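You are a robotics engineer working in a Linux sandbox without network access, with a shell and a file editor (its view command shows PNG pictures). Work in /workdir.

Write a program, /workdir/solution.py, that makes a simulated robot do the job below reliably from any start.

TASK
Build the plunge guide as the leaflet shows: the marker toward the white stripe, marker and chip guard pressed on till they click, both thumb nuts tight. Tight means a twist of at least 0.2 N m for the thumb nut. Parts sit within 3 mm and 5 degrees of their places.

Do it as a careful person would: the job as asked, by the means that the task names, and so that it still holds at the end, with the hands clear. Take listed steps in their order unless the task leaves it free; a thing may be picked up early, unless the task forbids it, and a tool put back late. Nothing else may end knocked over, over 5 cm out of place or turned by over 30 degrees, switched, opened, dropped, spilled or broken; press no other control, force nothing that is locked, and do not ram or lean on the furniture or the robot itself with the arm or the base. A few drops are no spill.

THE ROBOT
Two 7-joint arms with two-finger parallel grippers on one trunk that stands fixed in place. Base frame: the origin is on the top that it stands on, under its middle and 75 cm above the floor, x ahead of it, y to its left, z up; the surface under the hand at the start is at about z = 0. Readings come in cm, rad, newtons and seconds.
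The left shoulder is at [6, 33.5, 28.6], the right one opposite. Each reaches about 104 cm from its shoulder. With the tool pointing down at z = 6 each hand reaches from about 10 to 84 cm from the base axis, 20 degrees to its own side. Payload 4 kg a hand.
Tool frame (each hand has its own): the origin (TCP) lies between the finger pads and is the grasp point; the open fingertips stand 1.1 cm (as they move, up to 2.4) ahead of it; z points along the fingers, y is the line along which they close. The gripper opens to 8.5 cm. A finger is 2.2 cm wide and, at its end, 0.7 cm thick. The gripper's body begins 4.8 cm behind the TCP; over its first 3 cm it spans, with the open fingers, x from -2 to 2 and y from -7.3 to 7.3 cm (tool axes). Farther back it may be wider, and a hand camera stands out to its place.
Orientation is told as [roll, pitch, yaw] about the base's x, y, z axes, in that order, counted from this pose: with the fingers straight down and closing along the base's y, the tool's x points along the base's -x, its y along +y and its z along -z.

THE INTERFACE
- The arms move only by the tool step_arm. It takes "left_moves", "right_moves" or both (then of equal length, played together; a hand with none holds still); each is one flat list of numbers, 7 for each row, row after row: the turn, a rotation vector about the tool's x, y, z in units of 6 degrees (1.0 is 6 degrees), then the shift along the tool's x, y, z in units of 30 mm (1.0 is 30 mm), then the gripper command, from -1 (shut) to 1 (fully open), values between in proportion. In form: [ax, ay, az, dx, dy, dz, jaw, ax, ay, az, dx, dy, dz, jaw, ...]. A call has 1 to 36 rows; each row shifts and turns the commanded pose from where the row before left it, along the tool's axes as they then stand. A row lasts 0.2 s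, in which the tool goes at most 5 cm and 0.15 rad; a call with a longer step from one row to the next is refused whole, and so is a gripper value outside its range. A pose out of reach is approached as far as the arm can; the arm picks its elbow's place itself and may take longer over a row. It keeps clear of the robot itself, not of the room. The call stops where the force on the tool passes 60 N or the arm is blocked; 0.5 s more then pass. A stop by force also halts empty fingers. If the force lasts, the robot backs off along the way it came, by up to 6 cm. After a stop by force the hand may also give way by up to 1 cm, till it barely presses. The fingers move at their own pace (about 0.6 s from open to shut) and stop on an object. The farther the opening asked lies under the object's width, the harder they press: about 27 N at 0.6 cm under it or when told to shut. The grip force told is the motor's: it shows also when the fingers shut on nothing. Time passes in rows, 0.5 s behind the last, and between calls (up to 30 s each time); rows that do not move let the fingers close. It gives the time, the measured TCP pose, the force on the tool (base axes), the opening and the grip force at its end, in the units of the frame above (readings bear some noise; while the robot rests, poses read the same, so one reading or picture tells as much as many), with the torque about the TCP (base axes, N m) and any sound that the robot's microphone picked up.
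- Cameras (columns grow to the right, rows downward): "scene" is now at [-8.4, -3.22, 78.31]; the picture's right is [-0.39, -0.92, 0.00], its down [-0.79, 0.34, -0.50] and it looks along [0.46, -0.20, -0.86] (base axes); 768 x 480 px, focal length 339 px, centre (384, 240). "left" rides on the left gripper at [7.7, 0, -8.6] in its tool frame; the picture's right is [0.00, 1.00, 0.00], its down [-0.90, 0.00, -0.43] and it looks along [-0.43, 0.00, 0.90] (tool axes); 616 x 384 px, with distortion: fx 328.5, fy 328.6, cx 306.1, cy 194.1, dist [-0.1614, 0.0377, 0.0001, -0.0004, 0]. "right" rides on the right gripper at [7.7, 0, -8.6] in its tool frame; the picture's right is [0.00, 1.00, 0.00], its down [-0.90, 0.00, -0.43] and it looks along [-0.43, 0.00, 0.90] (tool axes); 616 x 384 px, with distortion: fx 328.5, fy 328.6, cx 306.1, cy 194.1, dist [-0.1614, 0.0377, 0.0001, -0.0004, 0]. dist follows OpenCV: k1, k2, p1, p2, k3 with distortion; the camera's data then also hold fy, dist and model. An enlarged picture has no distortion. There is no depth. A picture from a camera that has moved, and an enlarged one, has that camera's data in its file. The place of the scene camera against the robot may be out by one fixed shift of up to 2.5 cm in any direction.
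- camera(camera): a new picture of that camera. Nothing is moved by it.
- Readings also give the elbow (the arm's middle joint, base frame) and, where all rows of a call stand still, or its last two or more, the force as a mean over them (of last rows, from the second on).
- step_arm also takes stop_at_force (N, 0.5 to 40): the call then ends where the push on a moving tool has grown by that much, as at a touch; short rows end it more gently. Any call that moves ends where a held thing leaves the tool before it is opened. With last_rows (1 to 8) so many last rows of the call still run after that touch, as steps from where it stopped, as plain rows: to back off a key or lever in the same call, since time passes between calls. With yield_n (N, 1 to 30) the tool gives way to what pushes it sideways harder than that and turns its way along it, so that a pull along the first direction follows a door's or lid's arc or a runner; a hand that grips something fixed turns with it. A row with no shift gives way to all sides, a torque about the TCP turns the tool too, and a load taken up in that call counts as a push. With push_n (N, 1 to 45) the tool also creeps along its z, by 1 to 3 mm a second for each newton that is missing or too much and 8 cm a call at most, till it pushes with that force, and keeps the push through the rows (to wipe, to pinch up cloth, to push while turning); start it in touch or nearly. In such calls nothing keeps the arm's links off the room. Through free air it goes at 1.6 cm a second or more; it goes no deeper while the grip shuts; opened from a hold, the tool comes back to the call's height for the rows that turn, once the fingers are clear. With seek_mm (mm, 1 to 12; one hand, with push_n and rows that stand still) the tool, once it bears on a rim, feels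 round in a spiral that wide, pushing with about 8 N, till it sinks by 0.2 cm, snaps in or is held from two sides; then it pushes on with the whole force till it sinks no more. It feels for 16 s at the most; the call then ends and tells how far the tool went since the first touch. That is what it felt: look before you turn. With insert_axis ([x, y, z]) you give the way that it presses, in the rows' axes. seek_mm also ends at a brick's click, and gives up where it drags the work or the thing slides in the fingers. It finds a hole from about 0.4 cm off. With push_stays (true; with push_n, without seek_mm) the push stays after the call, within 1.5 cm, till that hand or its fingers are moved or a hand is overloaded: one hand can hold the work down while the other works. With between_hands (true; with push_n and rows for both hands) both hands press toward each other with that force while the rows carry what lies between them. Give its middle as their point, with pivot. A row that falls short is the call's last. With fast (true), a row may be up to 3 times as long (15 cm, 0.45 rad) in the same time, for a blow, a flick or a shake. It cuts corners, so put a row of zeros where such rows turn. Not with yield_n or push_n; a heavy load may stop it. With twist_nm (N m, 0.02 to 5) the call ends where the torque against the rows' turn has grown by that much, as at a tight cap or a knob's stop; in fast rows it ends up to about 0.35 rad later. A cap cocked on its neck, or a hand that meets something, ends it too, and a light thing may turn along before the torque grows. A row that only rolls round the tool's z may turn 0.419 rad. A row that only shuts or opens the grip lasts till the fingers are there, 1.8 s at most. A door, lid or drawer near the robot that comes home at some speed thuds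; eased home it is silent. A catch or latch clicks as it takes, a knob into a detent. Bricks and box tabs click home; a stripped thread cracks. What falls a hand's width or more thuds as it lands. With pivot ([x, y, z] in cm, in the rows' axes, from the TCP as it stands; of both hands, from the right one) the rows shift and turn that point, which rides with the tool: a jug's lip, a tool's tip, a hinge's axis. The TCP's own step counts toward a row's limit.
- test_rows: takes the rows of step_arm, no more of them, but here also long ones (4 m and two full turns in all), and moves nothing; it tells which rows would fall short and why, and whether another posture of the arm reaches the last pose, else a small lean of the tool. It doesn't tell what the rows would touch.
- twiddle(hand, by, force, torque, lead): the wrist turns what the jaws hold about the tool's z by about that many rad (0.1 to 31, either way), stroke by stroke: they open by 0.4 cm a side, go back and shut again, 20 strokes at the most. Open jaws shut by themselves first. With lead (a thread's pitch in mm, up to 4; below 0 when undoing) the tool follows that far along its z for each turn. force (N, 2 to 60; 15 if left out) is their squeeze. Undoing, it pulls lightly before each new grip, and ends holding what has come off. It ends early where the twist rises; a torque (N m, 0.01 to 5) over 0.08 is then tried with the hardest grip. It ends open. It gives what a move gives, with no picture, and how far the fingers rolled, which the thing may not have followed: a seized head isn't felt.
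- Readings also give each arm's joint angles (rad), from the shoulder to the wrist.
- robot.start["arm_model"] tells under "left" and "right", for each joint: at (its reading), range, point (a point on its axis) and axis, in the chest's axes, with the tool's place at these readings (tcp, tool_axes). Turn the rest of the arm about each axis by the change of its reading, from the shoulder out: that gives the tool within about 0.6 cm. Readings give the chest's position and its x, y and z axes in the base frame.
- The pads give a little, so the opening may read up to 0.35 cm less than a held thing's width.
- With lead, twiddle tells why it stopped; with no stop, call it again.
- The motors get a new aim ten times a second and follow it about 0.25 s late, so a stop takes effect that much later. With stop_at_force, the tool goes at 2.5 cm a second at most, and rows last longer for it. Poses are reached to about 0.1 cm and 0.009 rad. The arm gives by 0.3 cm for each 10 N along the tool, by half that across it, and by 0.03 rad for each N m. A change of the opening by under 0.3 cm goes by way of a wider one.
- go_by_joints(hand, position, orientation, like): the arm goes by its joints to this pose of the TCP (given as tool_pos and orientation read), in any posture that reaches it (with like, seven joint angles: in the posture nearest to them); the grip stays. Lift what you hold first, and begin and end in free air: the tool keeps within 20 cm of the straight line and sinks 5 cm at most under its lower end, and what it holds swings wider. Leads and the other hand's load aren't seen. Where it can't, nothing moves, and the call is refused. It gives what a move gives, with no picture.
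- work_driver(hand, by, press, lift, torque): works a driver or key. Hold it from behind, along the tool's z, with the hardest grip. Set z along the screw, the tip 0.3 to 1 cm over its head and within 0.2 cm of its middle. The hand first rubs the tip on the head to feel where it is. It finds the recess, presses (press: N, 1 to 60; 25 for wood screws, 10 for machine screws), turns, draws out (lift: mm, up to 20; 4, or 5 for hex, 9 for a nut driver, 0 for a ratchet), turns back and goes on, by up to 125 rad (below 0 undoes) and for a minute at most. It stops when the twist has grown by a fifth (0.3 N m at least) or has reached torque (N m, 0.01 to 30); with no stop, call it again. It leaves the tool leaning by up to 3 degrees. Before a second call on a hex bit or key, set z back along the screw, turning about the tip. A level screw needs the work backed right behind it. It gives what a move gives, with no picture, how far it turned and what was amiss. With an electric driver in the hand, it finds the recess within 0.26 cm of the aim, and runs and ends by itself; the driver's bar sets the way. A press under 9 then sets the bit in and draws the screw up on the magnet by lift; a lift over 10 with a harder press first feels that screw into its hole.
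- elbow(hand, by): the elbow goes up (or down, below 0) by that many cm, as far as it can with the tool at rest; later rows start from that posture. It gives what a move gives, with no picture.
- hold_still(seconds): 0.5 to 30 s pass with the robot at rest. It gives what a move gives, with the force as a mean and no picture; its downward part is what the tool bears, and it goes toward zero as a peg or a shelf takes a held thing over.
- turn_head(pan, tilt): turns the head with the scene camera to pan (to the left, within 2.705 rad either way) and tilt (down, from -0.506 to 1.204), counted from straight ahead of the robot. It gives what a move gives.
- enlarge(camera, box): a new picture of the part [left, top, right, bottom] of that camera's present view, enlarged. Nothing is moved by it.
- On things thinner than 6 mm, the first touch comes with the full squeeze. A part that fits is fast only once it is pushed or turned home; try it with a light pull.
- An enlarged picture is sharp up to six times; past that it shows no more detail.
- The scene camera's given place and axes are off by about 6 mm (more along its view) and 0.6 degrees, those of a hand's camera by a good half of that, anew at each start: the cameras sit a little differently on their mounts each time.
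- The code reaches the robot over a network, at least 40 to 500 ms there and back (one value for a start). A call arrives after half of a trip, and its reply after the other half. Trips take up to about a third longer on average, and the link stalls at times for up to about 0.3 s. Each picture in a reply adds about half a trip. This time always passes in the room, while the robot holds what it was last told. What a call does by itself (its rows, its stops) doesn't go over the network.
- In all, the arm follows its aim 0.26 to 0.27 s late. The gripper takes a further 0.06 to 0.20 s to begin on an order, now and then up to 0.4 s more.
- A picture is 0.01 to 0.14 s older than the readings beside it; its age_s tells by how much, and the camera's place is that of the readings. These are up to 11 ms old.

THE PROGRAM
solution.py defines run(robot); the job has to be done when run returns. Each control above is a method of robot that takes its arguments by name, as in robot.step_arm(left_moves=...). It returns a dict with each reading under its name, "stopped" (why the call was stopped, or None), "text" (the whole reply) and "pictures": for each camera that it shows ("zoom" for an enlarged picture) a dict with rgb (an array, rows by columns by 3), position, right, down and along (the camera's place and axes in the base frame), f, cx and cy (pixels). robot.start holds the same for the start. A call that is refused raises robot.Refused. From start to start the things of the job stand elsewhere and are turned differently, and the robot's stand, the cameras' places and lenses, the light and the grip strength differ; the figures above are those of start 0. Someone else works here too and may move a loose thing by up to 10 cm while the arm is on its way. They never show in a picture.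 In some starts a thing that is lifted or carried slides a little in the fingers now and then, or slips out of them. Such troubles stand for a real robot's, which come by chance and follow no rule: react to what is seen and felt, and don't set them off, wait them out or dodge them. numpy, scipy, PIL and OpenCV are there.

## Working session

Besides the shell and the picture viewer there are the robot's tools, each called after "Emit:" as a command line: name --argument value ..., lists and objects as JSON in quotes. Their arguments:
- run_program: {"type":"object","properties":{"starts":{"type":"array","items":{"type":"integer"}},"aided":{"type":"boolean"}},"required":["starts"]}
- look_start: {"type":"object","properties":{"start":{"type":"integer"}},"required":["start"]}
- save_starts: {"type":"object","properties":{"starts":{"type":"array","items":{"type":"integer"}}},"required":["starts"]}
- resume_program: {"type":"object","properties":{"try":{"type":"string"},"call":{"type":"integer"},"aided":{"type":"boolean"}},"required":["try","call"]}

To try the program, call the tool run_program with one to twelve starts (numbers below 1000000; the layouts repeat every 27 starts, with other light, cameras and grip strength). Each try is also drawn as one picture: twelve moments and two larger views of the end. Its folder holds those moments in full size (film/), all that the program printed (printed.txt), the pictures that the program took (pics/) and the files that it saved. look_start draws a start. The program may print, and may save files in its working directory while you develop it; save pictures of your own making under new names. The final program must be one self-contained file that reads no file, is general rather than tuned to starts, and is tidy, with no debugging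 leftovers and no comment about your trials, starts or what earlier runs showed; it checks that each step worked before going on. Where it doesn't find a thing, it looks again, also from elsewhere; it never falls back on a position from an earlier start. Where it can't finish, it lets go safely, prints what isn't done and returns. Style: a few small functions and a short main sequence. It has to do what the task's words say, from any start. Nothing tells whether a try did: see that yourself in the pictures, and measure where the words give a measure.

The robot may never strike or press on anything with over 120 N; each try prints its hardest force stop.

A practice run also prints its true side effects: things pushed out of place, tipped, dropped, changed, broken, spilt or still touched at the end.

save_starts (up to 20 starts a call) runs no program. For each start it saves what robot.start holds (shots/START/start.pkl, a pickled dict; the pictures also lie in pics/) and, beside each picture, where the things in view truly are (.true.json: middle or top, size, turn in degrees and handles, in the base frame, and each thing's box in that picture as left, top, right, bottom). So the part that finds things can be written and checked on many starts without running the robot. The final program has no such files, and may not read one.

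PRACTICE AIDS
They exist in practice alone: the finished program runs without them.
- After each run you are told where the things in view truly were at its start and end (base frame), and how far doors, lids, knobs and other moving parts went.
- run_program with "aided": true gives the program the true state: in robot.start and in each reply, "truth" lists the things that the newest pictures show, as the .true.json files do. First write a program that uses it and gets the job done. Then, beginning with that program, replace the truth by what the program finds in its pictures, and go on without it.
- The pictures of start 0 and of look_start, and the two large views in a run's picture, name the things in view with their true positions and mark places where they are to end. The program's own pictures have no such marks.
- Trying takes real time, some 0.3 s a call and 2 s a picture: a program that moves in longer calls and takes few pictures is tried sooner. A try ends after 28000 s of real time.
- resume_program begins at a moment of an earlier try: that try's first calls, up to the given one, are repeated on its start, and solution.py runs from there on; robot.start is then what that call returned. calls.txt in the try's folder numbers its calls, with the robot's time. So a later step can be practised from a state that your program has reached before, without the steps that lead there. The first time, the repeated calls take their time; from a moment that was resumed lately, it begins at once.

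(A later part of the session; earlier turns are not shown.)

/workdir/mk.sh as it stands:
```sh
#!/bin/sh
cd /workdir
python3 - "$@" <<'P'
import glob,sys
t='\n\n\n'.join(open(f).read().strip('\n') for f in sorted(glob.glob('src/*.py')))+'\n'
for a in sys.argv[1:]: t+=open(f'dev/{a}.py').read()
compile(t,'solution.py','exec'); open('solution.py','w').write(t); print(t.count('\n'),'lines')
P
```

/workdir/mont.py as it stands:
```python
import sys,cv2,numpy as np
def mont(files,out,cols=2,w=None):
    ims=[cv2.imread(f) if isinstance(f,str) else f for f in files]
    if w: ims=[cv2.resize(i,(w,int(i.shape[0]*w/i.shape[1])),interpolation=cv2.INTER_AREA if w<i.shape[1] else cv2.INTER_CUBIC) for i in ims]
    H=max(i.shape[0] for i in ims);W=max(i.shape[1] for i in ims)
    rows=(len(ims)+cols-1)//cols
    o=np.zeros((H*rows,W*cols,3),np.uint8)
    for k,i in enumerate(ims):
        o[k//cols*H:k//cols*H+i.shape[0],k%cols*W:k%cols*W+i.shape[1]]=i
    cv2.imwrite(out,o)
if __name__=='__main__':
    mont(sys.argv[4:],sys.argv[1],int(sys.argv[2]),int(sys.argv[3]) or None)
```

Emit:
run_program --starts '[5,2,10,24]' --aided true

```text
start 5: the program ran to its end; ended at 760 s after 368 calls; force stops 0; side effects: none; picture: runs/031_start5/film.png
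truly, at the start (base frame, cm): plunge guide base middle [26.5, 18.1, 8.6], turned -80.0 degrees; drill bush middle [14.0, 26.7, 1.4], turned -80.0 degrees; green spring middle [30.8, 30.6, 2.8], turned -75.0 degrees; green spring middle [20.8, 33.1, 2.8], turned 8.0 degrees; guide carriage middle [16.0, -0.8, 1.5], turned -86.0 degrees; drill spindle middle [36.4, 43.8, 7.8], turned -85.0 degrees; guide bridge middle [25.9, -16.2, 1.6], turned -4.0 degrees; chip guard middle [26.5, 41.2, 1.7], turned -54.0 degrees; tracking marker middle [30.7, -10.6, 1.7], turned -119.0 degrees; thumb nut middle [30.8, 4.0, 0.9], turned -121.0 degrees; thumb nut middle [30.2, -4.7, 0.9], turned -101.0 degrees; leaflet middle [50.5, 14.9, 13.3], turned -103.0 degrees; spindle stand middle [36.4, 43.7, 3.0], turned -85.0 degrees; bridge rest middle [25.9, -16.2, 0.5], turned -6.0 degrees
truly, at the end (base frame, cm): plunge guide base middle [26.4, 18.0, 8.6], turned -80.0 degrees; drill bush middle [26.4, 18.0, 1.8], turned -100.0 degrees; green spring middle [27.3, 12.5, 4.6], turned -81.0 degrees; green spring middle [25.5, 23.4, 4.6], turned -3.0 degrees; guide carriage middle [24.9, 17.7, 8.8], turned -80.0 degrees; flanged bearing middle [26.4, 18.0, 10.3], turned 133.0 degrees; drill spindle middle [36.4, 43.8, 7.8], turned -85.0 degrees; guide bridge middle [25.9, -16.2, 1.6], turned -4.0 degrees; chip guard middle [26.4, 18.0, 3.5], turned -31.0 degrees; tracking marker middle [22.5, 17.3, 10.2], turned -154.0 degrees; thumb nut middle [30.8, 4.0, 0.9], turned -121.0 degrees; thumb nut middle [30.2, -4.7, 0.9], turned -101.0 degrees
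the carriage isn't seen in its place; looking again
the bearing slipped out; looking again
practice ends here; not done: spindle, bridge, thumb nut, thumb nut

start 2: the program ran to its end; ended at 471 s after 298 calls; force stops 0; side effects: none; picture: runs/031_start2/film.png
truly, at the start (base frame, cm): plunge guide base middle [23.5, -1.7, 8.6], turned -97.0 degrees; drill bush middle [21.4, 14.2, 1.4], turned -82.0 degrees; green spring middle [27.3, 14.9, 2.8], turned -83.0 degrees; green spring middle [29.9, 19.4, 2.8], turned -10.0 degrees; guide carriage middle [19.0, -21.0, 1.5], turned -80.0 degrees; flanged bearing middle [11.6, 26.1, 1.2], turned -118.0 degrees; drill spindle middle [30.5, 27.4, 7.8], turned -110.0 degrees; guide bridge middle [19.7, -34.2, 1.6], turned 12.0 degrees; chip guard middle [9.8, 11.5, 1.7], turned -90.0 degrees; tracking marker middle [27.7, -28.4, 1.7], turned -94.0 degrees; thumb nut middle [30.4, -16.4, 0.9], turned -101.0 degrees; thumb nut middle [31.9, -22.2, 0.9], turned -105.0 degrees; leaflet middle [52.5, 0.8, 13.3], turned -72.0 degrees; spindle stand middle [30.5, 27.3, 3.0], turned -110.0 degrees; bridge rest middle [19.7, -34.2, 0.5], turned 10.0 degrees
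truly, at the end (base frame, cm): plunge guide base middle [23.5, -1.7, 8.6], turned -97.0 degrees; drill bush middle [23.5, -1.7, 1.8], turned -89.0 degrees; green spring middle [24.1, 3.8, 4.6], turned -68.0 degrees; green spring middle [22.8, -7.1, 4.6], turned 18.0 degrees; guide carriage middle [21.9, -1.5, 8.8], turned -97.0 degrees; flanged bearing middle [23.5, -1.7, 10.3], turned -164.0 degrees; drill spindle middle [30.5, 27.4, 7.8], turned -110.0 degrees; guide bridge middle [19.7, -34.2, 1.6], turned 12.0 degrees; chip guard middle [23.5, -1.7, 3.5], turned -143.0 degrees; tracking marker middle [19.5, -1.2, 10.2], turned -11.0 degrees; thumb nut middle [30.4, -16.4, 0.9], turned -101.0 degrees; thumb nut middle [31.9, -22.2, 0.9], turned -105.0 degrees
the carriage isn't seen in its place; looking again
the bearing slipped out; looking again
practice ends here; not done: spindle, bridge, thumb nut, thumb nut

start 10: the program ran to its end; ended at 856 s after 394 calls; force stops 0; side effects: none; picture: runs/031_start10/film.png
truly, at the start (base frame, cm): plunge guide base middle [24.5, 7.8, 8.6], turned -91.0 degrees; drill bush middle [14.1, 13.3, 1.4], turned -112.0 degrees; green spring middle [30.6, 23.7, 2.8], turned -58.0 degrees; green spring middle [14.2, 21.4, 2.8], turned 17.0 degrees; guide carriage middle [12.4, -6.6, 1.5], turned -88.0 degrees; flanged bearing middle [17.2, 38.0, 1.2], turned -67.0 degrees; drill spindle middle [29.4, 41.3, 7.8], turned -83.0 degrees; guide bridge middle [36.0, -21.8, 1.6], turned -11.0 degrees; chip guard middle [23.7, 24.0, 1.7], turned -84.0 degrees; tracking marker middle [27.0, -27.9, 1.7], turned -59.0 degrees; thumb nut middle [29.1, -6.4, 0.9], turned -111.0 degrees; thumb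 nut middle [40.2, -9.5, 0.9], turned -63.0 degrees; leaflet middle [51.8, 16.6, 13.3], turned -93.0 degrees; spindle stand middle [29.4, 41.2, 3.0], turned -83.0 degrees; bridge rest middle [36.0, -21.8, 0.5], turned -13.0 degrees
truly, at the end (base frame, cm): plunge guide base middle [24.5, 7.8, 8.6], turned -91.0 degrees; drill bush middle [24.5, 7.9, 1.8], turned -148.0 degrees; green spring middle [24.5, 13.3, 4.6], turned -41.0 degrees; green spring middle [24.4, 2.3, 4.6], turned 71.0 degrees; guide carriage middle [22.9, 7.8, 8.8], turned -91.0 degrees; flanged bearing middle [24.5, 7.8, 10.3], turned 152.0 degrees; drill spindle middle [29.4, 41.3, 7.8], turned -83.0 degrees; guide bridge middle [36.0, -21.8, 1.6], turned -11.0 degrees; chip guard middle [24.5, 7.8, 3.5], turned -79.0 degrees; tracking marker middle [20.5, 7.9, 10.2], turned 16.0 degrees; thumb nut middle [29.1, -6.4, 0.9], turned -111.0 degrees; thumb nut middle [40.2, -9.5, 0.9], turned -63.0 degrees
the carriage isn't seen in its place; looking again
the bearing slipped out; looking again
the bearing isn't where it was; looking again
the bearing isn't where it was; looking again
practice ends here; not done: spindle, bridge, thumb nut, thumb nut

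start 24: the program ran to its end; ended at 681 s after 372 calls; force stops 0; side effects: none; picture: runs/031_start24/film.png
truly, at the start (base frame, cm): plunge guide base middle [24.3, 10.4, 8.6], turned -93.0 degrees; drill bush middle [7.6, 15.0, 1.4], turned -96.0 degrees; green spring middle [31.8, 24.3, 2.8], turned -113.0 degrees; green spring middle [26.4, 29.2, 2.8], turned -35.0 degrees; guide carriage middle [22.6, -8.3, 1.5], turned -95.0 degrees; drill spindle middle [30.3, 42.5, 7.8], turned -88.0 degrees; guide bridge middle [30.4, -24.8, 1.6], turned -24.0 degrees; chip guard middle [15.8, 30.1, 1.7], turned -115.0 degrees; tracking marker middle [15.1, -30.8, 1.7], turned -78.0 degrees; thumb nut middle [30.0, -4.1, 0.9], turned -97.0 degrees; thumb nut middle [30.6, -12.1, 0.9], turned -85.0 degrees; leaflet middle [50.0, 15.2, 13.3], turned -76.0 degrees; spindle stand middle [30.3, 42.4, 3.0], turned -88.0 degrees; bridge rest middle [30.4, -24.8, 0.5], turned -26.0 degrees
truly, at the end (base frame, cm): plunge guide base middle [24.3, 10.4, 8.6], turned -93.0 degrees; drill bush middle [24.3, 10.4, 1.8], turned -146.0 degrees; green spring middle [24.1, 4.8, 4.6], turned -103.0 degrees; green spring middle [24.6, 15.9, 4.6], turned -24.0 degrees; guide carriage middle [22.8, 10.5, 8.8], turned -93.0 degrees; flanged bearing middle [24.4, 10.4, 10.3], turned 57.0 degrees; drill spindle middle [30.3, 42.5, 7.8], turned -88.0 degrees; guide bridge middle [30.4, -24.8, 1.6], turned -24.0 degrees; chip guard middle [24.3, 10.4, 3.5], turned 60.0 degrees; tracking marker middle [20.4, 10.6, 10.2], turned -111.0 degrees; thumb nut middle [30.0, -4.1, 0.9], turned -97.0 degrees; thumb nut middle [30.6, -12.1, 0.9], turned -85.0 degrees
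the carriage isn't seen in its place; looking again
the left arm has no free way; looking again
the bearing slipped out; looking again
practice ends here; not done: spindle, bridge, thumb nut, thumb nut
```

```bash
cd /workdir && ./mk.sh && cp solution.py old/solution_032.py && rm -rf old/src_032 && cp -r src old/src_032 && grep -nE "truth|pickle|open\(|practice|_P\b|note\(" solution.py | grep -v "hand.open\|def open"; awk 'length>120' solution.py; diff old/solution_026.py solution.py; python3 dev/story.py 031 | grep -E "==|found #.*bearing" | cut -c1-120
```

```text
1529 lines
160a161
>     tab: tuple = ()         # points on a tab that tells which way round it stands
189c190
< LYING = np.pi / 2
---
> LYING, HALF_TURN = np.pi / 2, pose(yaw=np.pi)
224c225
<         falls=(-LYING,)),
---
>         falls=(-LYING,), tab=tuple(product((-0.6, 0.6), np.linspace(-4.8, -2.6, 5), [1.05]))),
310a312,317
> def likeness(tint, colour):
>     """How far tints go toward a colour: 1 for the colour itself, below 0 for other hues."""
>     x, y = np.divide(COLOURS[colour], np.square(COLOURS[colour]).sum())
>     return tint @ (x, y) - 2 * np.abs(tint @ (-y, x))
> 
> 
398,399c405
<             x, y = np.divide(COLOURS[colour], np.square(COLOURS[colour]).sum())
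<             cue = np.clip(2.5 * (tint @ (x, y) - 2 * np.abs(tint @ (-y, x))) - 0.3, 0, 1).astype(np.float32)
---
>             cue = np.clip(2.5 * likeness(tint, colour) - 0.3, 0, 1).astype(np.float32)
449a456,466
> def backward(picture, thing, frame, solids):
>     """Whether the colour of a part's tab shows on its other side rather than where a pose has it."""
>     def tab_seen(at):
>         points = apply(at, np.array(thing.kind.tab))
>         tint = -np.diff(np.log(sample(picture.rgb, picture.pixels(points)) + 8))
>         alike = np.sign(likeness(tint, thing.kind.colour) - 0.45)
>         return np.mean(alike * picture.shows(points, solids + thing.solids(at)))
> 
>     return bool(thing.kind.tab) and frame[2, 2] > 0.75 and tab_seen(frame @ HALF_TURN) > tab_seen(frame) + 0.3
> 
> 
470c487,488
<     return max((fitted(guess) for guess, _ in likely), key=lambda found: found[1], default=(guesses[0], 0.0))
---
>     frame, share = max((fitted(guess) for guess, _ in likely), key=lambda found: found[1], default=(guesses[0], 0.0))
>     return fitted(frame @ HALF_TURN) if backward(picture, thing, frame, solids) else (frame, share)
816c834
< VIEWS = ((9, 22), (3, 33), (14, 17), (-2, 20), (12, 36))
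---
> VIEWS = ((9, 22), (3, 33), (14, 17), (-2, 20), (12, 36), (32, 30))
843c861,862
<         return upright(part.at) and norm((part.at - self.seat(part))[:3, 3] / (0.5, 0.5, 1.3)) < 1
---
>         off = inv(self.seat(part)) @ part.at
>         return upright(off) and norm(off[:3, 3] / (0.5, 0.5, 1.3)) < 1 and (off[0, 0] > 0 or not part.kind.tab)
899c918
<         return True
---
>         return norm(turn_between(guess, frame)) < 1
1090c1109
< def makeshift_holds(kind, start):
---
> def makeshift_holds(kind, start, shifts):
1096d1114
<     shifts = kind.handles if kind.bar else (0, 0.6, -0.6)
1182c1200,1203
<     """The way to set a part on a free spot from which it can go on: if upright to its place, if lying to upright."""
---
>     """The way to set a part on a free spot from which it can go on: if upright to its place, if lying to upright.
> 
>     For a part that is upside down, any spot is a step forward.
>     """
1185c1206
<         return proper_plan(bench, part, spot, tilts, [(goal, 0)]).cost
---
>         return min(proper_plan(bench, part, spot, tilts, [(goal, 0)]).cost, 25 if part.at[2, 2] < -0.5 else np.inf)
1191c1212
< def shift_plan(bench, part):
---
> def shift_plan(bench, part, shifts):
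1195c1216
<     return best_plan(bench, part, part.at, makeshift_holds(part.kind, part.at), free_spots(bench, part, rest))
---
>     return best_plan(bench, part, part.at, makeshift_holds(part.kind, part.at, shifts), free_spots(bench, part, rest))
1225c1246,1248
<         yield shift_plan(bench, part)
---
>         yield shift_plan(bench, part, part.kind.handles)
>     if part.dropped and not part.kind.bar:
>         yield shift_plan(bench, part, (0.6, -0.6))
1263c1286
<         if not (width - 0.4 if width == part.kind.width else 0.7) < hand.width < width + 0.4:
---
>         if not (width - 0.4 if upright(frame) and width == part.kind.width else 0.7) < hand.width < width + 0.4:
1418,1420c1441,1445
<         frame, share = fit(hand.look_at(part.solids()), KINDS[part.name].edges, seat, seat, (0.1, 0.1, 0.3, 0, 0, 0),
<                            bench.solids(), 0.3)
<         if share > FAIR and apart(frame, seat) < 0.45:
---
>         picture = hand.look_at(part.solids() + part.solids(seat @ HALF_TURN))
>         if backward(picture, part, seat, bench.solids(part)):
>             break
>         frame, share = fit(picture, KINDS[part.name].edges, seat, seat, (0.1, 0.1, 0.3, 0, 0, 0), bench.solids(), 0.3)
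>         if share > FAIR and norm((frame - seat)[:3, 3] / (0.45, 0.45, 0.55)) < 1:
== 031_start2
      found #104 bearing 0.96 [15.67 18.66 0. ] p0 true-off [-0.13 0.06 0. ] tilt 0
== 031_start5
      found #111 bearing 0.91 [19.4 39.97 1.6 ] p90 true-off [0.32 0.05 0. ] tilt 90
== 031_start10
      found #136 bearing 0.68 [21.71 7.95 2.94] p72 true-off [ -2.03 -18.54 1.72] tilt 90
      found #194 bearing 0.69 [21.74 8.01 2.94] p72 true-off [ -2. -18.48 1.72] tilt 90
      found #242 bearing 0.88 [21.36 26.76 1.6 ] p90 true-off [-0.07 -0.02 0. ] tilt 90
== 031_start24
      found #115 bearing 0.89 [20.81 43.83 2.4 ] p180 true-off [ 0.11 -0.07 0. ] tilt 180
```

Emit:
run_program --starts '[78,79,80,81,82,83,84,85,86,87,88,89]' --aided false

```text
start 78: the program ran to its end; ended at 973 s after 371 calls; force stops 0; side effects: none; picture: runs/032_start78/film.png
truly, at the start (base frame, cm): plunge guide base middle [24.3, 10.4, 8.6], turned -93.0 degrees; drill bush middle [7.6, 15.0, 1.4], turned -96.0 degrees; green spring middle [31.8, 24.3, 2.8], turned -113.0 degrees; green spring middle [26.4, 29.2, 2.8], turned -35.0 degrees; guide carriage middle [22.6, -8.3, 1.5], turned -95.0 degrees; drill spindle middle [30.3, 42.5, 7.8], turned -88.0 degrees; guide bridge middle [30.4, -24.8, 1.6], turned -24.0 degrees; chip guard middle [15.8, 30.1, 1.7], turned -115.0 degrees; tracking marker middle [15.1, -30.8, 1.7], turned -78.0 degrees; thumb nut middle [30.0, -4.1, 0.9], turned -97.0 degrees; thumb nut middle [30.6, -12.1, 0.9], turned -85.0 degrees; leaflet middle [50.0, 15.2, 13.3], turned -76.0 degrees; spindle stand middle [30.3, 42.4, 3.0], turned -88.0 degrees
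truly, at the end (base frame, cm): plunge guide base middle [24.3, 10.4, 8.6], turned -93.0 degrees; drill bush middle [24.3, 10.4, 1.8], turned -146.0 degrees; green spring middle [24.0, 4.9, 4.6], turned -101.0 degrees; green spring middle [24.6, 16.0, 4.6], turned -33.0 degrees; guide carriage middle [22.7, 10.5, 8.8], turned -93.0 degrees; flanged bearing middle [24.3, 10.5, 10.3], turned -138.0 degrees; drill spindle middle [24.3, 10.5, 9.7], turned -152.0 degrees; guide bridge middle [24.3, 10.4, 15.6], turned 87.0 degrees; chip guard middle [24.3, 10.4, 3.5], turned -42.0 degrees; tracking marker middle [20.3, 10.6, 10.2], turned -97.0 degrees; thumb nut middle [24.6, 15.9, 17.1], turned -42.0 degrees; thumb nut middle [24.0, 4.9, 17.1], turned -87.0 degrees

start 79: the program ran to its end; ended at 989 s after 378 calls; force stops 0; side effects: none; picture: runs/032_start79/film.png
truly, at the start (base frame, cm): plunge guide base middle [22.8, 19.5, 8.6], turned -99.0 degrees; drill bush middle [33.4, 23.6, 1.4], turned -65.0 degrees; green spring middle [34.6, 30.2, 2.8], turned -99.0 degrees; green spring middle [28.8, 33.9, 2.8], turned -50.0 degrees; guide carriage middle [19.1, 0.8, 1.5], turned -80.0 degrees; drill spindle middle [35.5, 38.1, 7.8], turned -83.0 degrees; guide bridge middle [25.4, -14.0, 1.6], turned -6.0 degrees; chip guard middle [21.9, 41.7, 1.7], turned -111.0 degrees; tracking marker middle [17.1, -24.2, 1.7], turned -67.0 degrees; thumb nut middle [31.0, 3.9, 0.9], turned -90.0 degrees; thumb nut middle [36.6, 8.7, 0.9], turned -114.0 degrees; leaflet middle [53.2, 14.5, 13.3], turned -87.0 degrees; spindle stand middle [35.5, 38.0, 3.0], turned -83.0 degrees; bridge rest middle [25.4, -14.0, 0.5], turned -8.0 degrees
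truly, at the end (base frame, cm): plunge guide base middle [22.4, 19.5, 8.6], turned -101.0 degrees; drill bush middle [22.4, 19.5, 1.8], turned -92.0 degrees; green spring middle [23.4, 24.9, 4.6], turned -73.0 degrees; green spring middle [21.4, 14.1, 4.6], turned -36.0 degrees; guide carriage middle [20.8, 19.8, 8.8], turned -101.0 degrees; flanged bearing middle [22.4, 19.5, 10.3], turned 103.0 degrees; drill spindle middle [22.4, 19.5, 9.7], turned -131.0 degrees; guide bridge middle [22.4, 19.5, 15.6], turned -101.0 degrees; chip guard middle [22.4, 19.5, 3.5], turned 178.0 degrees; tracking marker middle [18.5, 20.3, 10.2], turned -48.0 degrees; thumb nut middle [23.5, 24.9, 17.1], turned -43.0 degrees; thumb nut middle [21.4, 14.1, 17.1], turned -64.0 degrees
the bridge isn't seen in its place; looking again

start 80: the program ran to its end; ended at 1012 s after 357 calls; force stops 0; side effects: none; picture: runs/032_start80/film.png
truly, at the start (base frame, cm): plunge guide base middle [23.0, 7.7, 8.6], turned -95.0 degrees; drill bush middle [12.5, 21.7, 1.4], turned -65.0 degrees; green spring middle [28.9, 23.5, 2.8], turned -65.0 degrees; green spring middle [26.7, 31.2, 2.8], turned -49.0 degrees; guide carriage middle [10.7, 1.8, 1.5], turned -89.0 degrees; flanged bearing middle [14.2, 34.8, 1.2], turned -71.0 degrees; drill spindle middle [27.2, 40.1, 7.8], turned -65.0 degrees; guide bridge middle [14.6, -17.3, 1.6], turned 33.0 degrees; chip guard middle [20.8, 24.5, 1.7], turned -62.0 degrees; tracking marker middle [15.5, -26.0, 1.7], turned -93.0 degrees; thumb nut middle [24.5, -8.6, 0.9], turned -93.0 degrees; thumb nut middle [29.9, -10.4, 0.9], turned -115.0 degrees; leaflet middle [50.3, 0.6, 13.3], turned -106.0 degrees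; spindle stand middle [27.3, 40.0, 3.0], turned -65.0 degrees; bridge rest middle [14.6, -17.3, 0.5], turned 31.0 degrees
truly, at the end (base frame, cm): plunge guide base middle [23.0, 7.7, 8.6], turned -95.0 degrees; drill bush middle [23.0, 7.7, 1.8], turned 82.0 degrees; green spring middle [22.4, 2.2, 4.6], turned -63.0 degrees; green spring middle [23.4, 13.2, 4.6], turned -32.0 degrees; guide carriage middle [21.4, 7.9, 8.8], turned -95.0 degrees; flanged bearing middle [23.0, 7.7, 10.3], turned 10.0 degrees; drill spindle middle [23.0, 7.7, 9.7], turned -141.0 degrees; guide bridge middle [23.0, 7.7, 15.6], turned 84.0 degrees; chip guard middle [23.0, 7.7, 3.5], turned -98.0 degrees; tracking marker middle [19.0, 8.1, 10.2], turned 96.0 degrees; thumb nut middle [22.4, 2.2, 17.1], turned -148.0 degrees; thumb nut middle [23.5, 13.2, 17.1], turned -123.0 degrees

start 81: the program ran to its end; ended at 1049 s after 397 calls; force stops 0; side effects: none; picture: runs/032_start81/film.png
truly, at the start (base frame, cm): plunge guide base middle [27.4, -0.9, 8.6], turned -59.0 degrees; drill bush middle [12.7, 8.2, 1.4], turned -89.0 degrees; green spring middle [34.3, 14.3, 2.8], turned -78.0 degrees; green spring middle [39.4, 17.2, 2.8], turned -45.0 degrees; guide carriage middle [8.2, -13.9, 1.5], turned -124.0 degrees; flanged bearing middle [27.4, 27.3, 1.2], turned -72.0 degrees; drill spindle middle [36.2, 26.1, 7.8], turned -66.0 degrees; guide bridge middle [28.2, -32.7, 1.6], turned -25.0 degrees; chip guard middle [24.6, 17.3, 1.7], turned -121.0 degrees; thumb nut middle [39.7, -12.7, 0.9], turned -93.0 degrees; thumb nut middle [33.3, -22.5, 0.9], turned -89.0 degrees; leaflet middle [53.6, -8.7, 13.3], turned -92.0 degrees;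 spindle stand middle [36.3, 26.0, 3.0], turned -66.0 degrees; bridge rest middle [28.2, -32.7, 0.5], turned -27.0 degrees
truly, at the end (base frame, cm): plunge guide base middle [27.4, -0.9, 8.6], turned -60.0 degrees; drill bush middle [27.4, -0.9, 1.8], turned -90.0 degrees; green spring middle [30.2, -5.6, 4.6], turned -87.0 degrees; green spring middle [24.6, 3.9, 4.6], turned -32.0 degrees; guide carriage middle [26.0, -1.7, 8.8], turned -60.0 degrees; flanged bearing middle [27.4, -0.9, 10.3], turned -160.0 degrees; drill spindle middle [27.4, -0.9, 9.7], turned -120.0 degrees; guide bridge middle [27.4, -0.9, 15.6], turned -60.0 degrees; chip guard middle [27.4, -0.9, 3.5], turned 149.0 degrees; tracking marker middle [24.0, -2.9, 10.2], turned 85.0 degrees; thumb nut middle [30.2, -5.6, 17.1], turned 38.0 degrees; thumb nut middle [24.6, 3.8, 17.1], turned -79.0 degrees
the fingers missed the bearing; looking again
the spindle isn't seen in its place; looking again

start 82: the program ran to its end; ended at 1078 s after 459 calls; force stops 0; side effects: none; picture: runs/032_start82/film.png
truly, at the start (base frame, cm): plunge guide base middle [21.8, 0.5, 8.6], turned -97.0 degrees; drill bush middle [12.3, 6.8, 1.4], turned -95.0 degrees; green spring middle [28.7, 14.6, 2.8], turned -65.0 degrees; green spring middle [16.8, 14.4, 2.8], turned -56.0 degrees; guide carriage middle [16.8, -18.8, 1.5], turned -73.0 degrees; flanged bearing middle [10.7, 22.7, 1.2], turned -69.0 degrees; drill spindle middle [27.2, 32.2, 7.8], turned -83.0 degrees; guide bridge middle [29.5, -36.9, 1.6], turned -16.0 degrees; chip guard middle [9.0, 14.4, 1.7], turned -108.0 degrees; tracking marker middle [13.3, -31.4, 1.7], turned -84.0 degrees; thumb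 nut middle [29.0, -13.3, 0.9], turned -87.0 degrees; thumb nut middle [26.9, -22.4, 0.9], turned -69.0 degrees; leaflet middle [50.3, -2.6, 13.3], turned -111.0 degrees; spindle stand middle [27.2, 32.1, 3.0], turned -83.0 degrees; bridge rest middle [29.5, -36.9, 0.5], turned -18.0 degrees
truly, at the end (base frame, cm): plunge guide base middle [21.8, 0.5, 8.6], turned -98.0 degrees; drill bush middle [21.9, 0.5, 1.8], turned -148.0 degrees; green spring middle [21.1, -5.0, 4.6], turned -63.0 degrees; green spring middle [22.5, 5.9, 4.6], turned -74.0 degrees; guide carriage middle [20.3, 0.7, 8.8], turned -98.0 degrees; flanged bearing middle [21.9, 0.5, 10.3], turned 9.0 degrees; drill spindle middle [21.9, 0.5, 9.7], turned -158.0 degrees; guide bridge middle [21.8, 0.5, 15.6], turned -98.0 degrees; chip guard middle [21.8, 0.5, 3.5], turned -162.0 degrees; tracking marker middle [17.9, 1.0, 10.2], turned -62.0 degrees; thumb nut middle [22.6, 6.0, 17.1], turned 36.0 degrees; thumb nut middle [21.1, -4.9, 17.1], turned -55.0 degrees
the chip guard slipped out; looking again
the chip guard slipped out; looking again
the thumb nut slipped out; looking again

start 83: the program ran to its end; ended at 902 s after 347 calls; force stops 0; side effects: none; picture: runs/032_start83/film.png
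truly, at the start (base frame, cm): plunge guide base middle [23.5, -1.7, 8.6], turned -97.0 degrees; drill bush middle [21.4, 14.2, 1.4], turned -82.0 degrees; green spring middle [27.3, 14.9, 2.8], turned -83.0 degrees; green spring middle [29.9, 19.4, 2.8], turned -10.0 degrees; guide carriage middle [19.0, -21.0, 1.5], turned -80.0 degrees; flanged bearing middle [11.6, 26.1, 1.2], turned -118.0 degrees; drill spindle middle [30.5, 27.4, 7.8], turned -110.0 degrees; guide bridge middle [19.7, -34.2, 1.6], turned 12.0 degrees; chip guard middle [9.8, 11.5, 1.7], turned -90.0 degrees; tracking marker middle [27.7, -28.4, 1.7], turned -94.0 degrees; thumb nut middle [30.4, -16.4, 0.9], turned -101.0 degrees; thumb nut middle [31.9, -22.2, 0.9], turned -105.0 degrees; leaflet middle [52.5, 0.8, 13.3], turned -72.0 degrees; spindle stand middle [30.5, 27.3, 3.0], turned -110.0 degrees; bridge rest middle [19.7, -34.2, 0.5], turned 10.0 degrees
truly, at the end (base frame, cm): plunge guide base middle [23.4, -1.7, 8.6], turned -97.0 degrees; drill bush middle [23.4, -1.7, 1.8], turned -102.0 degrees; green spring middle [24.1, 3.8, 4.6], turned -66.0 degrees; green spring middle [22.8, -7.2, 4.6], turned -29.0 degrees; guide carriage middle [21.8, -1.5, 8.8], turned -97.0 degrees; flanged bearing middle [23.4, -1.7, 10.3], turned 9.0 degrees; drill spindle middle [23.4, -1.7, 9.7], turned -157.0 degrees; guide bridge middle [23.4, -1.7, 15.6], turned -97.0 degrees; chip guard middle [23.4, -1.7, 3.5], turned -142.0 degrees; tracking marker middle [19.4, -1.2, 10.2], turned -10.0 degrees; thumb nut middle [22.8, -7.1, 17.1], turned -164.0 degrees; thumb nut middle [24.1, 3.8, 17.1], turned -118.0 degrees
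the spindle isn't seen in its place; looking again

start 84: the program ran to its end; ended at 880 s after 346 calls; force stops 0; side effects: none; picture: runs/032_start84/film.png
truly, at the start (base frame, cm): plunge guide base middle [23.4, 8.2, 8.6], turned -93.0 degrees; drill bush middle [12.4, 10.6, 1.4], turned -65.0 degrees; green spring middle [22.5, 22.0, 2.8], turned -72.0 degrees; green spring middle [33.1, 18.4, 2.8], turned -25.0 degrees; guide carriage middle [22.6, -10.0, 1.5], turned -93.0 degrees; drill spindle middle [37.1, 34.4, 7.8], turned -52.0 degrees; guide bridge middle [28.3, -24.3, 1.6], turned 12.0 degrees; chip guard middle [8.0, 18.7, 1.7], turned -96.0 degrees; tracking marker middle [13.1, -27.7, 1.7], turned -127.0 degrees; thumb nut middle [34.2, -2.3, 0.9], turned -106.0 degrees; thumb nut middle [30.4, -7.7, 0.9], turned -82.0 degrees; leaflet middle [51.8, 4.4, 13.3], turned -102.0 degrees; spindle stand middle [37.2, 34.3, 3.0], turned -52.0 degrees; bridge rest middle [28.3, -24.3, 0.5], turned 10.0 degrees
truly, at the end (base frame, cm): plunge guide base middle [23.5, 8.0, 8.6], turned -95.0 degrees; drill bush middle [23.5, 8.0, 1.8], turned -99.0 degrees; green spring middle [24.0, 13.4, 4.6], turned -73.0 degrees; green spring middle [23.0, 2.5, 4.6], turned -10.0 degrees; guide carriage middle [21.9, 8.1, 8.8], turned -95.0 degrees; flanged bearing middle [23.5, 8.0, 10.3], turned -140.0 degrees; drill spindle middle [23.5, 8.0, 9.7], turned -109.0 degrees; guide bridge middle [23.5, 8.0, 15.6], turned -95.0 degrees; chip guard middle [23.5, 8.0, 3.5], turned -85.0 degrees; tracking marker middle [19.5, 8.3, 10.2], turned 18.0 degrees; thumb nut middle [23.0, 2.5, 17.1], turned -36.0 degrees; thumb nut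 middle [23.9, 13.4, 17.1], turned -16.0 degrees

start 85: the program ran to its end; ended at 922 s after 374 calls; force stops 0; side effects: none; picture: runs/032_start85/film.png
truly, at the start (base frame, cm): plunge guide base middle [20.9, 19.7, 8.6], turned -92.0 degrees; drill bush middle [15.4, 34.1, 1.4], turned -101.0 degrees; green spring middle [30.4, 19.5, 2.8], turned -69.0 degrees; green spring middle [21.1, 34.3, 2.8], turned -19.0 degrees; guide carriage middle [16.6, 1.1, 1.5], turned -111.0 degrees; drill spindle middle [38.4, 34.8, 7.8], turned -51.0 degrees; guide bridge middle [20.1, -12.1, 1.6], turned -12.0 degrees; chip guard middle [23.8, 44.2, 1.7], turned -103.0 degrees; tracking marker middle [11.3, -22.7, 1.7], turned -85.0 degrees; thumb nut middle [29.9, 6.8, 0.9], turned -98.0 degrees; thumb nut middle [31.6, -5.4, 0.9], turned -86.0 degrees; leaflet middle [48.0, 5.0, 13.3], turned -94.0 degrees; spindle stand middle [38.5, 34.7, 3.0], turned -51.0 degrees; bridge rest middle [20.1, -12.1, 0.5], turned -14.0 degrees
truly, at the end (base frame, cm): plunge guide base middle [20.9, 19.8, 8.6], turned -92.0 degrees; drill bush middle [20.9, 19.8, 1.8], turned -60.0 degrees; green spring middle [21.2, 25.2, 4.6], turned -68.0 degrees; green spring middle [20.7, 14.3, 4.6], turned -59.0 degrees; guide carriage middle [19.3, 19.8, 8.8], turned -92.0 degrees; flanged bearing middle [21.0, 19.8, 10.3], turned 105.0 degrees; drill spindle middle [21.0, 19.8, 9.7], turned -87.0 degrees; guide bridge middle [20.9, 19.8, 15.6], turned -92.0 degrees; chip guard middle [20.9, 19.8, 3.5], turned 158.0 degrees; tracking marker middle [16.9, 19.9, 10.2], turned -132.0 degrees; thumb nut middle [20.7, 14.3, 17.1], turned -44.0 degrees; thumb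 nut middle [21.1, 25.3, 17.1], turned -19.0 degrees

start 86: the program ran to its end; ended at 1037 s after 394 calls; force stops 0; side effects: none; picture: runs/032_start86/film.png
truly, at the start (base frame, cm): plunge guide base middle [26.5, 18.1, 8.6], turned -80.0 degrees; drill bush middle [14.0, 26.7, 1.4], turned -80.0 degrees; green spring middle [30.8, 30.6, 2.8], turned -75.0 degrees; green spring middle [20.8, 33.1, 2.8], turned 8.0 degrees; guide carriage middle [16.0, -0.8, 1.5], turned -86.0 degrees; drill spindle middle [36.4, 43.8, 7.8], turned -85.0 degrees; guide bridge middle [25.9, -16.2, 1.6], turned -4.0 degrees; chip guard middle [26.5, 41.2, 1.7], turned -54.0 degrees; tracking marker middle [30.7, -10.6, 1.7], turned -119.0 degrees; thumb nut middle [30.8, 4.0, 0.9], turned -121.0 degrees; thumb nut middle [30.2, -4.7, 0.9], turned -101.0 degrees; leaflet middle [50.5, 14.9, 13.3], turned -103.0 degrees; spindle stand middle [36.4, 43.7, 3.0], turned -85.0 degrees; bridge rest middle [25.9, -16.2, 0.5], turned -6.0 degrees
truly, at the end (base frame, cm): plunge guide base middle [26.4, 18.0, 8.6], turned -80.0 degrees; drill bush middle [26.4, 18.1, 1.8], turned -25.0 degrees; green spring middle [27.3, 12.7, 4.6], turned -80.0 degrees; green spring middle [25.5, 23.4, 4.6], turned -5.0 degrees; guide carriage middle [24.8, 17.8, 8.8], turned -80.0 degrees; flanged bearing middle [26.4, 18.0, 10.3], turned 157.0 degrees; drill spindle middle [26.4, 18.1, 9.7], turned -123.0 degrees; guide bridge middle [26.4, 18.0, 15.6], turned -80.0 degrees; chip guard middle [26.4, 18.0, 3.5], turned -119.0 degrees; tracking marker middle [22.4, 17.4, 10.2], turned -155.0 degrees; thumb nut middle [27.3, 12.6, 17.1], turned -102.0 degrees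; thumb nut middle [25.5, 23.5, 17.1], turned -70.0 degrees

start 87: the program ran to its end; ended at 1070 s after 425 calls; force stops 0; side effects: none; picture: runs/032_start87/film.png
truly, at the start (base frame, cm): plunge guide base middle [26.0, 19.8, 8.6], turned -91.0 degrees; drill bush middle [16.3, 28.2, 1.4], turned -114.0 degrees; green spring middle [33.3, 34.0, 2.8], turned -71.0 degrees; green spring middle [21.5, 35.2, 2.8], turned 2.0 degrees; guide carriage middle [12.4, 10.5, 1.5], turned -89.0 degrees; drill spindle middle [36.3, 48.0, 7.8], turned -107.0 degrees; guide bridge middle [29.8, -13.2, 1.6], turned 0.0 degrees; chip guard middle [24.9, 44.9, 1.7], turned -64.0 degrees; tracking marker middle [12.8, -20.3, 1.7], turned -104.0 degrees; thumb nut middle [25.8, 7.7, 0.9], turned -85.0 degrees; thumb nut middle [28.5, 2.8, 0.9], turned -55.0 degrees; spindle stand middle [36.3, 47.9, 3.0], turned -107.0 degrees; leaflet middle [51.7, 19.3, 13.3], turned -100.0 degrees; bridge rest middle [29.8, -13.2, 0.5], turned -2.0 degrees
truly, at the end (base frame, cm): plunge guide base middle [26.0, 19.8, 8.6], turned -91.0 degrees; drill bush middle [25.9, 19.8, 1.8], turned -146.0 degrees; green spring middle [25.8, 14.2, 4.6], turned -110.0 degrees; green spring middle [26.0, 25.2, 4.6], turned -13.0 degrees; guide carriage middle [24.3, 19.8, 8.8], turned -91.0 degrees; flanged bearing middle [25.9, 19.8, 10.3], turned 93.0 degrees; drill spindle middle [25.9, 19.8, 9.7], turned 176.0 degrees; guide bridge middle [26.0, 19.8, 15.6], turned 89.0 degrees; chip guard middle [26.0, 19.8, 3.5], turned -51.0 degrees; tracking marker middle [21.9, 19.8, 10.2], turned -90.0 degrees; thumb nut middle [25.8, 14.3, 17.1], turned -23.0 degrees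; thumb nut middle [26.1, 25.3, 17.1], turned -15.0 degrees
the fingers don't get down to the thumb nut; looking again
the fingers don't get down to the thumb nut; looking again

start 88: the program ran to its end; ended at 885 s after 354 calls; force stops 0; side effects: none; picture: runs/032_start88/film.png
truly, at the start (base frame, cm): plunge guide base middle [23.1, -10.8, 8.6], turned -108.0 degrees; drill bush middle [7.8, -6.2, 1.4], turned -73.0 degrees; green spring middle [34.1, -5.8, 2.8], turned -88.0 degrees; green spring middle [25.8, 11.5, 2.8], turned 1.0 degrees; guide carriage middle [18.6, -32.9, 1.5], turned -96.0 degrees; flanged bearing middle [7.5, 15.6, 1.2], turned -62.0 degrees; drill spindle middle [33.6, 18.8, 7.8], turned -125.0 degrees; guide bridge middle [37.7, -43.0, 1.6], turned 16.0 degrees; chip guard middle [18.1, 6.4, 1.7], turned -65.0 degrees; tracking marker middle [24.5, -53.1, 1.7], turned -68.0 degrees; thumb nut middle [31.6, -26.7, 0.9], turned -93.0 degrees; thumb nut middle [31.4, -33.5, 0.9], turned -64.0 degrees; leaflet middle [51.6, -14.8, 13.3], turned -96.0 degrees; bridge rest middle [37.7, -43.0, 0.5], turned 14.0 degrees; spindle stand middle [33.5, 18.8, 3.0], turned -125.0 degrees
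truly, at the end (base frame, cm): plunge guide base middle [23.1, -10.8, 8.6], turned -108.0 degrees; drill bush middle [23.0, -10.8, 1.8], turned -61.0 degrees; green spring middle [24.8, -5.6, 4.6], turned -83.0 degrees; green spring middle [21.3, -16.0, 4.6], turned -30.0 degrees; guide carriage middle [21.5, -10.3, 8.8], turned -108.0 degrees; flanged bearing middle [23.0, -10.8, 10.3], turned -124.0 degrees; drill spindle middle [23.0, -10.8, 9.7], turned -154.0 degrees; guide bridge middle [23.0, -10.8, 15.6], turned 72.0 degrees; chip guard middle [23.1, -10.8, 3.5], turned -68.0 degrees; tracking marker middle [19.3, -9.5, 10.2], turned -41.0 degrees; thumb nut middle [21.3, -16.0, 17.1], turned -13.0 degrees; thumb nut middle [24.8, -5.6, 17.1], turned 30.0 degrees
the fingers missed the bearing; looking again

start 89: the program ran to its end; ended at 1310 s after 492 calls; force stops 0; side effects: none; picture: runs/032_start89/film.png
truly, at the start (base frame, cm): plunge guide base middle [25.6, 2.3, 8.6], turned -88.0 degrees; drill bush middle [22.0, 15.4, 1.4], turned -61.0 degrees; green spring middle [16.6, 19.6, 2.8], turned -56.0 degrees; green spring middle [29.8, 23.7, 2.8], turned 12.0 degrees; guide carriage middle [22.0, -16.4, 1.5], turned -88.0 degrees; flanged bearing middle [17.3, 36.6, 1.2], turned -101.0 degrees; drill spindle middle [32.0, 33.3, 7.8], turned -57.0 degrees; guide bridge middle [33.6, -31.6, 1.6], turned 1.0 degrees; chip guard middle [8.5, 14.9, 1.7], turned -58.0 degrees; tracking marker middle [30.6, -25.2, 1.7], turned -61.0 degrees; thumb nut middle [29.8, -12.0, 0.9], turned -72.0 degrees; thumb nut middle [35.5, -13.5, 0.9], turned -119.0 degrees; spindle stand middle [32.0, 33.2, 3.0], turned -57.0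 degrees; leaflet middle [49.0, 1.9, 13.3], turned -91.0 degrees; bridge rest middle [33.6, -31.6, 0.5], turned -1.0 degrees
truly, at the end (base frame, cm): plunge guide base middle [25.7, 2.2, 8.6], turned -88.0 degrees; drill bush middle [25.7, 2.3, 1.8], turned -104.0 degrees; green spring middle [25.9, -3.3, 4.6], turned -78.0 degrees; green spring middle [25.5, 7.7, 4.6], turned 26.0 degrees; guide carriage middle [24.1, 2.2, 8.8], turned -88.0 degrees; flanged bearing middle [25.7, 2.2, 10.3], turned -142.0 degrees; drill spindle middle [25.7, 2.2, 9.7], turned -118.0 degrees; guide bridge middle [25.7, 2.3, 15.6], turned 92.0 degrees; chip guard middle [25.7, 2.2, 3.5], turned -100.0 degrees; tracking marker middle [21.7, 2.1, 10.2], turned -164.0 degrees; thumb nut middle [25.4, 7.7, 17.1], turned 104.0 degrees; thumb nut middle [25.9, -3.2, 17.1], turned -1.0 degrees
the spindle isn't seen in its place; looking again
the thumb nut doesn't go home; looking again
the right arm stopped in row 7 (left hand): the arm was blocked (arm near the other arm); the commanded pose is now the measured one; looking again
the thumb nut isn't where it was; looking again
```

```bash
cd /workdir && ls runs/032_start89 && grep -n -i "twiddle" runs/032_start89/calls.txt | cut -c1-260; echo; for n in $(seq 78 89); do echo -n "$n: "; grep -c twiddle runs/032_start$n/calls.txt; done; sed -n '330,495p' runs/032_start89/calls.txt | grep -v "enlarge\|camera" | cut -c1-170
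```

```text
calls.txt
film
film.png
pics
printed.txt
solution.py
337:337 628.2 s twiddle
457:457 967.3 s twiddle
458:458 1039.7 s twiddle
459:459 1078.8 s twiddle
484:484 1184.6 s twiddle
485:485 1257.0 s twiddle
486:486 1296.5 s twiddle

78: 6
79: 6
80: 7
81: 6
82: 7
83: 6
84: 6
85: 6
86: 6
87: 6
88: 6
89: 7
331 596.1 s step_arm
332 597.4 s step_arm
333 598.4 s step_arm
334 600.7 s step_arm
335 602.5 s step_arm
336 605.8 s step_arm
337 628.2 s twiddle
338 629.6 s step_arm
339 631.5 s step_arm
340 636.1 s go_by_joints
342 639.7 s go_by_joints
348 651.2 s go_by_joints
349 652.3 s step_arm
350 657.2 s go_by_joints
353 661.6 s step_arm
354 664.1 s step_arm
355 665.2 s step_arm
356 666.6 s step_arm
358 669.3 s step_arm
359 680.8 s step_arm
360 685.9 s go_by_joints
361 690.5 s go_by_joints
362 693.0 s step_arm
364 695.8 s step_arm
365 697.1 s step_arm
366 699.0 s step_arm
367 700.2 s step_arm
368 702.0 s step_arm
369 711.7 s step_arm
370 718.4 s step_arm
371 722.4 s go_by_joints
372 723.6 s step_arm
374 727.2 s go_by_joints
377 731.6 s go_by_joints
378 733.2 s step_arm
379 736.9 s go_by_joints
382 741.2 s step_arm
383 743.1 s step_arm
384 744.2 s step_arm
385 746.6 s go_by_joints
387 750.2 s go_by_joints
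393 764.9 s go_by_joints
394 766.0 s step_arm
395 767.5 s step_arm
396 771.9 s go_by_joints
399 776.8 s step_arm
400 779.0 s step_arm
401 780.1 s step_arm
402 781.6 s step_arm
404 784.2 s step_arm
405 792.5 s go_by_joints
406 797.1 s go_by_joints
407 798.8 s step_arm
409 803.3 s step_arm
410 806.0 s step_arm
411 807.2 s step_arm
412 809.1 s step_arm
413 810.6 s step_arm
414 814.3 s step_arm
415 818.7 s go_by_joints
416 823.1 s go_by_joints
417 824.3 s step_arm
418 827.9 s go_by_joints
421 833.0 s step_arm
422 835.5 s step_arm
423 836.6 s step_arm
424 838.1 s step_arm
426 840.7 s step_arm
427 842.4 s step_arm
428 850.5 s go_by_joints
429 852.2 s step_arm
431 856.7 s step_arm
432 858.8 s step_arm
433 860.2 s step_arm
434 862.1 s step_arm
435 863.7 s step_arm
436 865.5 s step_arm
437 873.5 s go_by_joints
440 878.4 s step_arm
441 880.5 s step_arm
442 881.5 s step_arm
443 882.8 s step_arm
445 885.4 s step_arm
446 888.2 s go_by_joints
448 891.0 s step_arm
450 893.4 s step_arm
451 894.7 s step_arm
452 895.8 s step_arm
453 896.8 s step_arm
454 898.8 s step_arm
455 900.7 s step_arm
456 904.0 s step_arm
457 967.3 s twiddle
458 1039.7 s twiddle
459 1078.8 s twiddle
460 1080.2 s step_arm
461 1082.1 s step_arm
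462 1084.1 s step_arm
464 1086.2 s step_arm
465 1091.5 s go_by_joints
466 1092.8 s step_arm
468 1094.7 s step_arm
469 1097.0 s step_arm
470 1098.2 s step_arm
471 1099.7 s step_arm
473 1102.2 s step_arm
474 1108.6 s go_by_joints
476 1110.6 s step_arm
478 1113.0 s step_arm
479 1114.2 s step_arm
480 1115.3 s step_arm
481 1117.7 s step_arm
482 1119.6 s step_arm
483 1122.9 s step_arm
484 1184.6 s twiddle
485 1257.0 s twiddle
486 1296.5 s twiddle
487 1297.8 s step_arm
488 1299.7 s step_arm
489 1301.6 s step_arm
491 1306.0 s go_by_joints
492 1309.8 s go_by_joints
```

View /workdir/runs/032_start89/film.png

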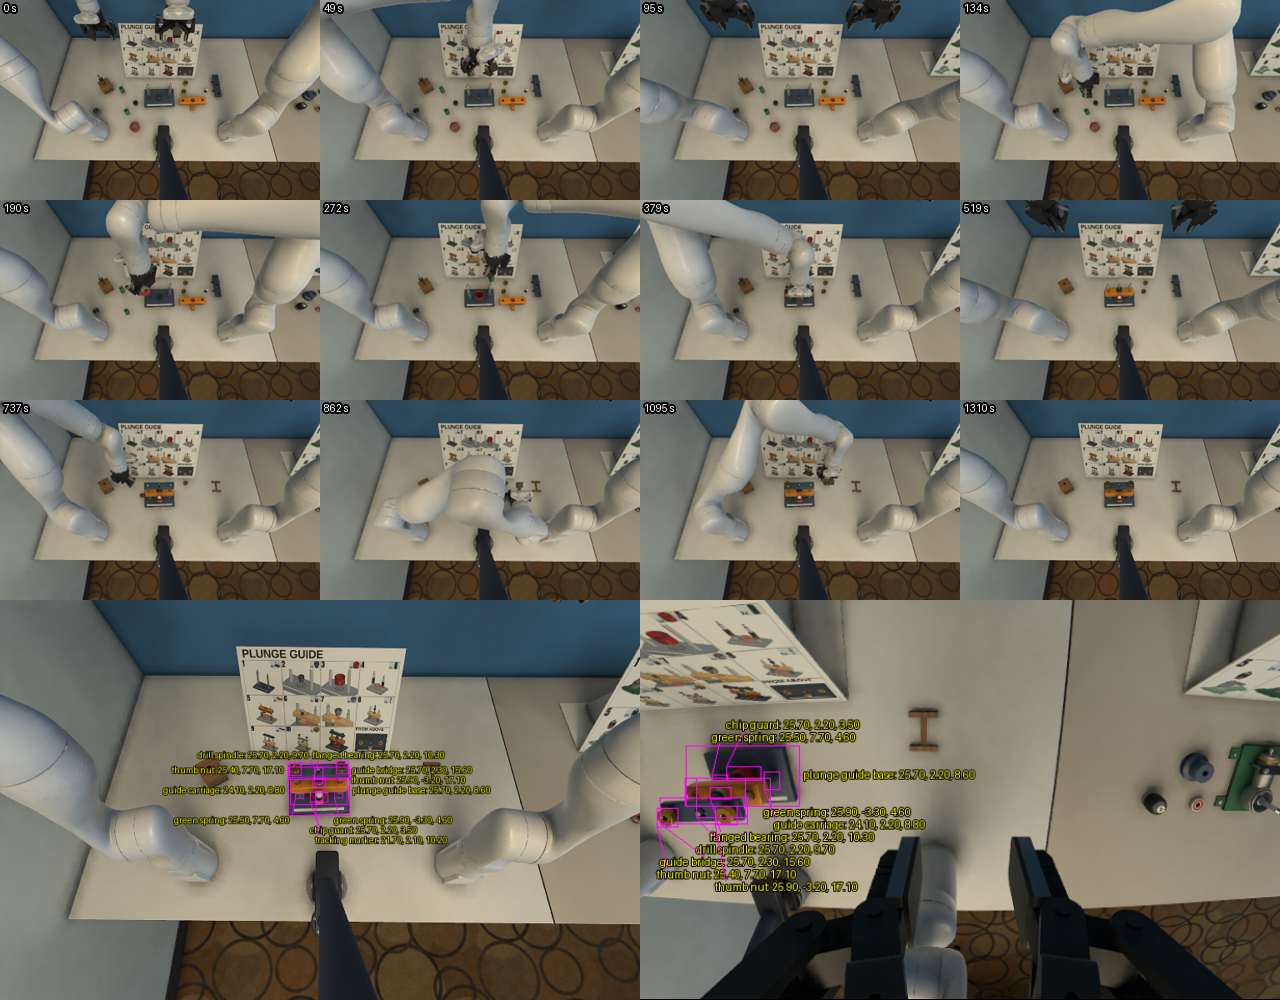

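```bash
cd /workdir && ls runs/032_start89/pics | grep png | awk -F_ '$1>=318 && $1<=356' | tr '\n' ' '; cat runs/032_start89/printed.txt; sed -n '316,331p' runs/032_start89/calls.txt; grep twiddle runs/032_start80/calls.txt runs/032_start82/calls.txt; python3 - <<'E'
import glob,cv2,os,sys
sys.path.insert(0,'/workdir')
from mont import mont
fs=[f for f in sorted(glob.glob('/workdir/runs/032_start89/pics/*.png')) if 320<=int(os.path.basename(f).split('_')[0])<=352 and 'zoom' in f]
ims=[]
for f in fs[:9]:
    im=cv2.resize(cv2.imread(f),(462,288)); cv2.putText(im,os.path.basename(f),(4,16),0,.55,(255,0,255),2); ims.append(im)
mont(ims,'/tmp/a.png',3); print(len(fs))
E
```

```text
318_zoom.png 320_zoom.png 322_left.png 325_right.png 326_zoom.png 327_zoom.png 328_zoom.png 329_zoom.png 330_zoom.png 332_zoom.png 336_zoom.png 341_zoom.png 346_zoom.png 348_zoom.png the spindle isn't seen in its place; looking again
the thumb nut doesn't go home; looking again
the right arm stopped in row 7 (left hand): the arm was blocked (arm near the other arm); the commanded pose is now the measured one; looking again
the thumb nut isn't where it was; looking again
316 572.5 s go_by_joints
317 573.8 s step_arm
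318 578.2 s go_by_joints
319 578.5 s enlarge
320 580.1 s step_arm
321 582.2 s step_arm
322 583.3 s step_arm
323 584.8 s step_arm
324 585.1 s enlarge
325 587.3 s step_arm
326 588.9 s step_arm
327 591.1 s go_by_joints
328 591.4 s enlarge
329 593.9 s step_arm
330 594.3 s enlarge
331 596.1 s step_arm
runs/032_start80/calls.txt:321 635.1 s twiddle
runs/032_start80/calls.txt:322 707.8 s twiddle
runs/032_start80/calls.txt:323 756.4 s twiddle
runs/032_start80/calls.txt:348 853.8 s twiddle
runs/032_start80/calls.txt:349 926.7 s twiddle
runs/032_start80/calls.txt:350 986.9 s twiddle
runs/032_start80/calls.txt:351 998.7 s twiddle
runs/032_start82/calls.txt:422 719.4 s twiddle
runs/032_start82/calls.txt:423 779.4 s twiddle
runs/032_start82/calls.txt:424 843.3 s twiddle
runs/032_start82/calls.txt:425 855.0 s twiddle
runs/032_start82/calls.txt:451 955.9 s twiddle
runs/032_start82/calls.txt:452 1027.7 s twiddle
runs/032_start82/calls.txt:453 1066.8 s twiddle
11
```

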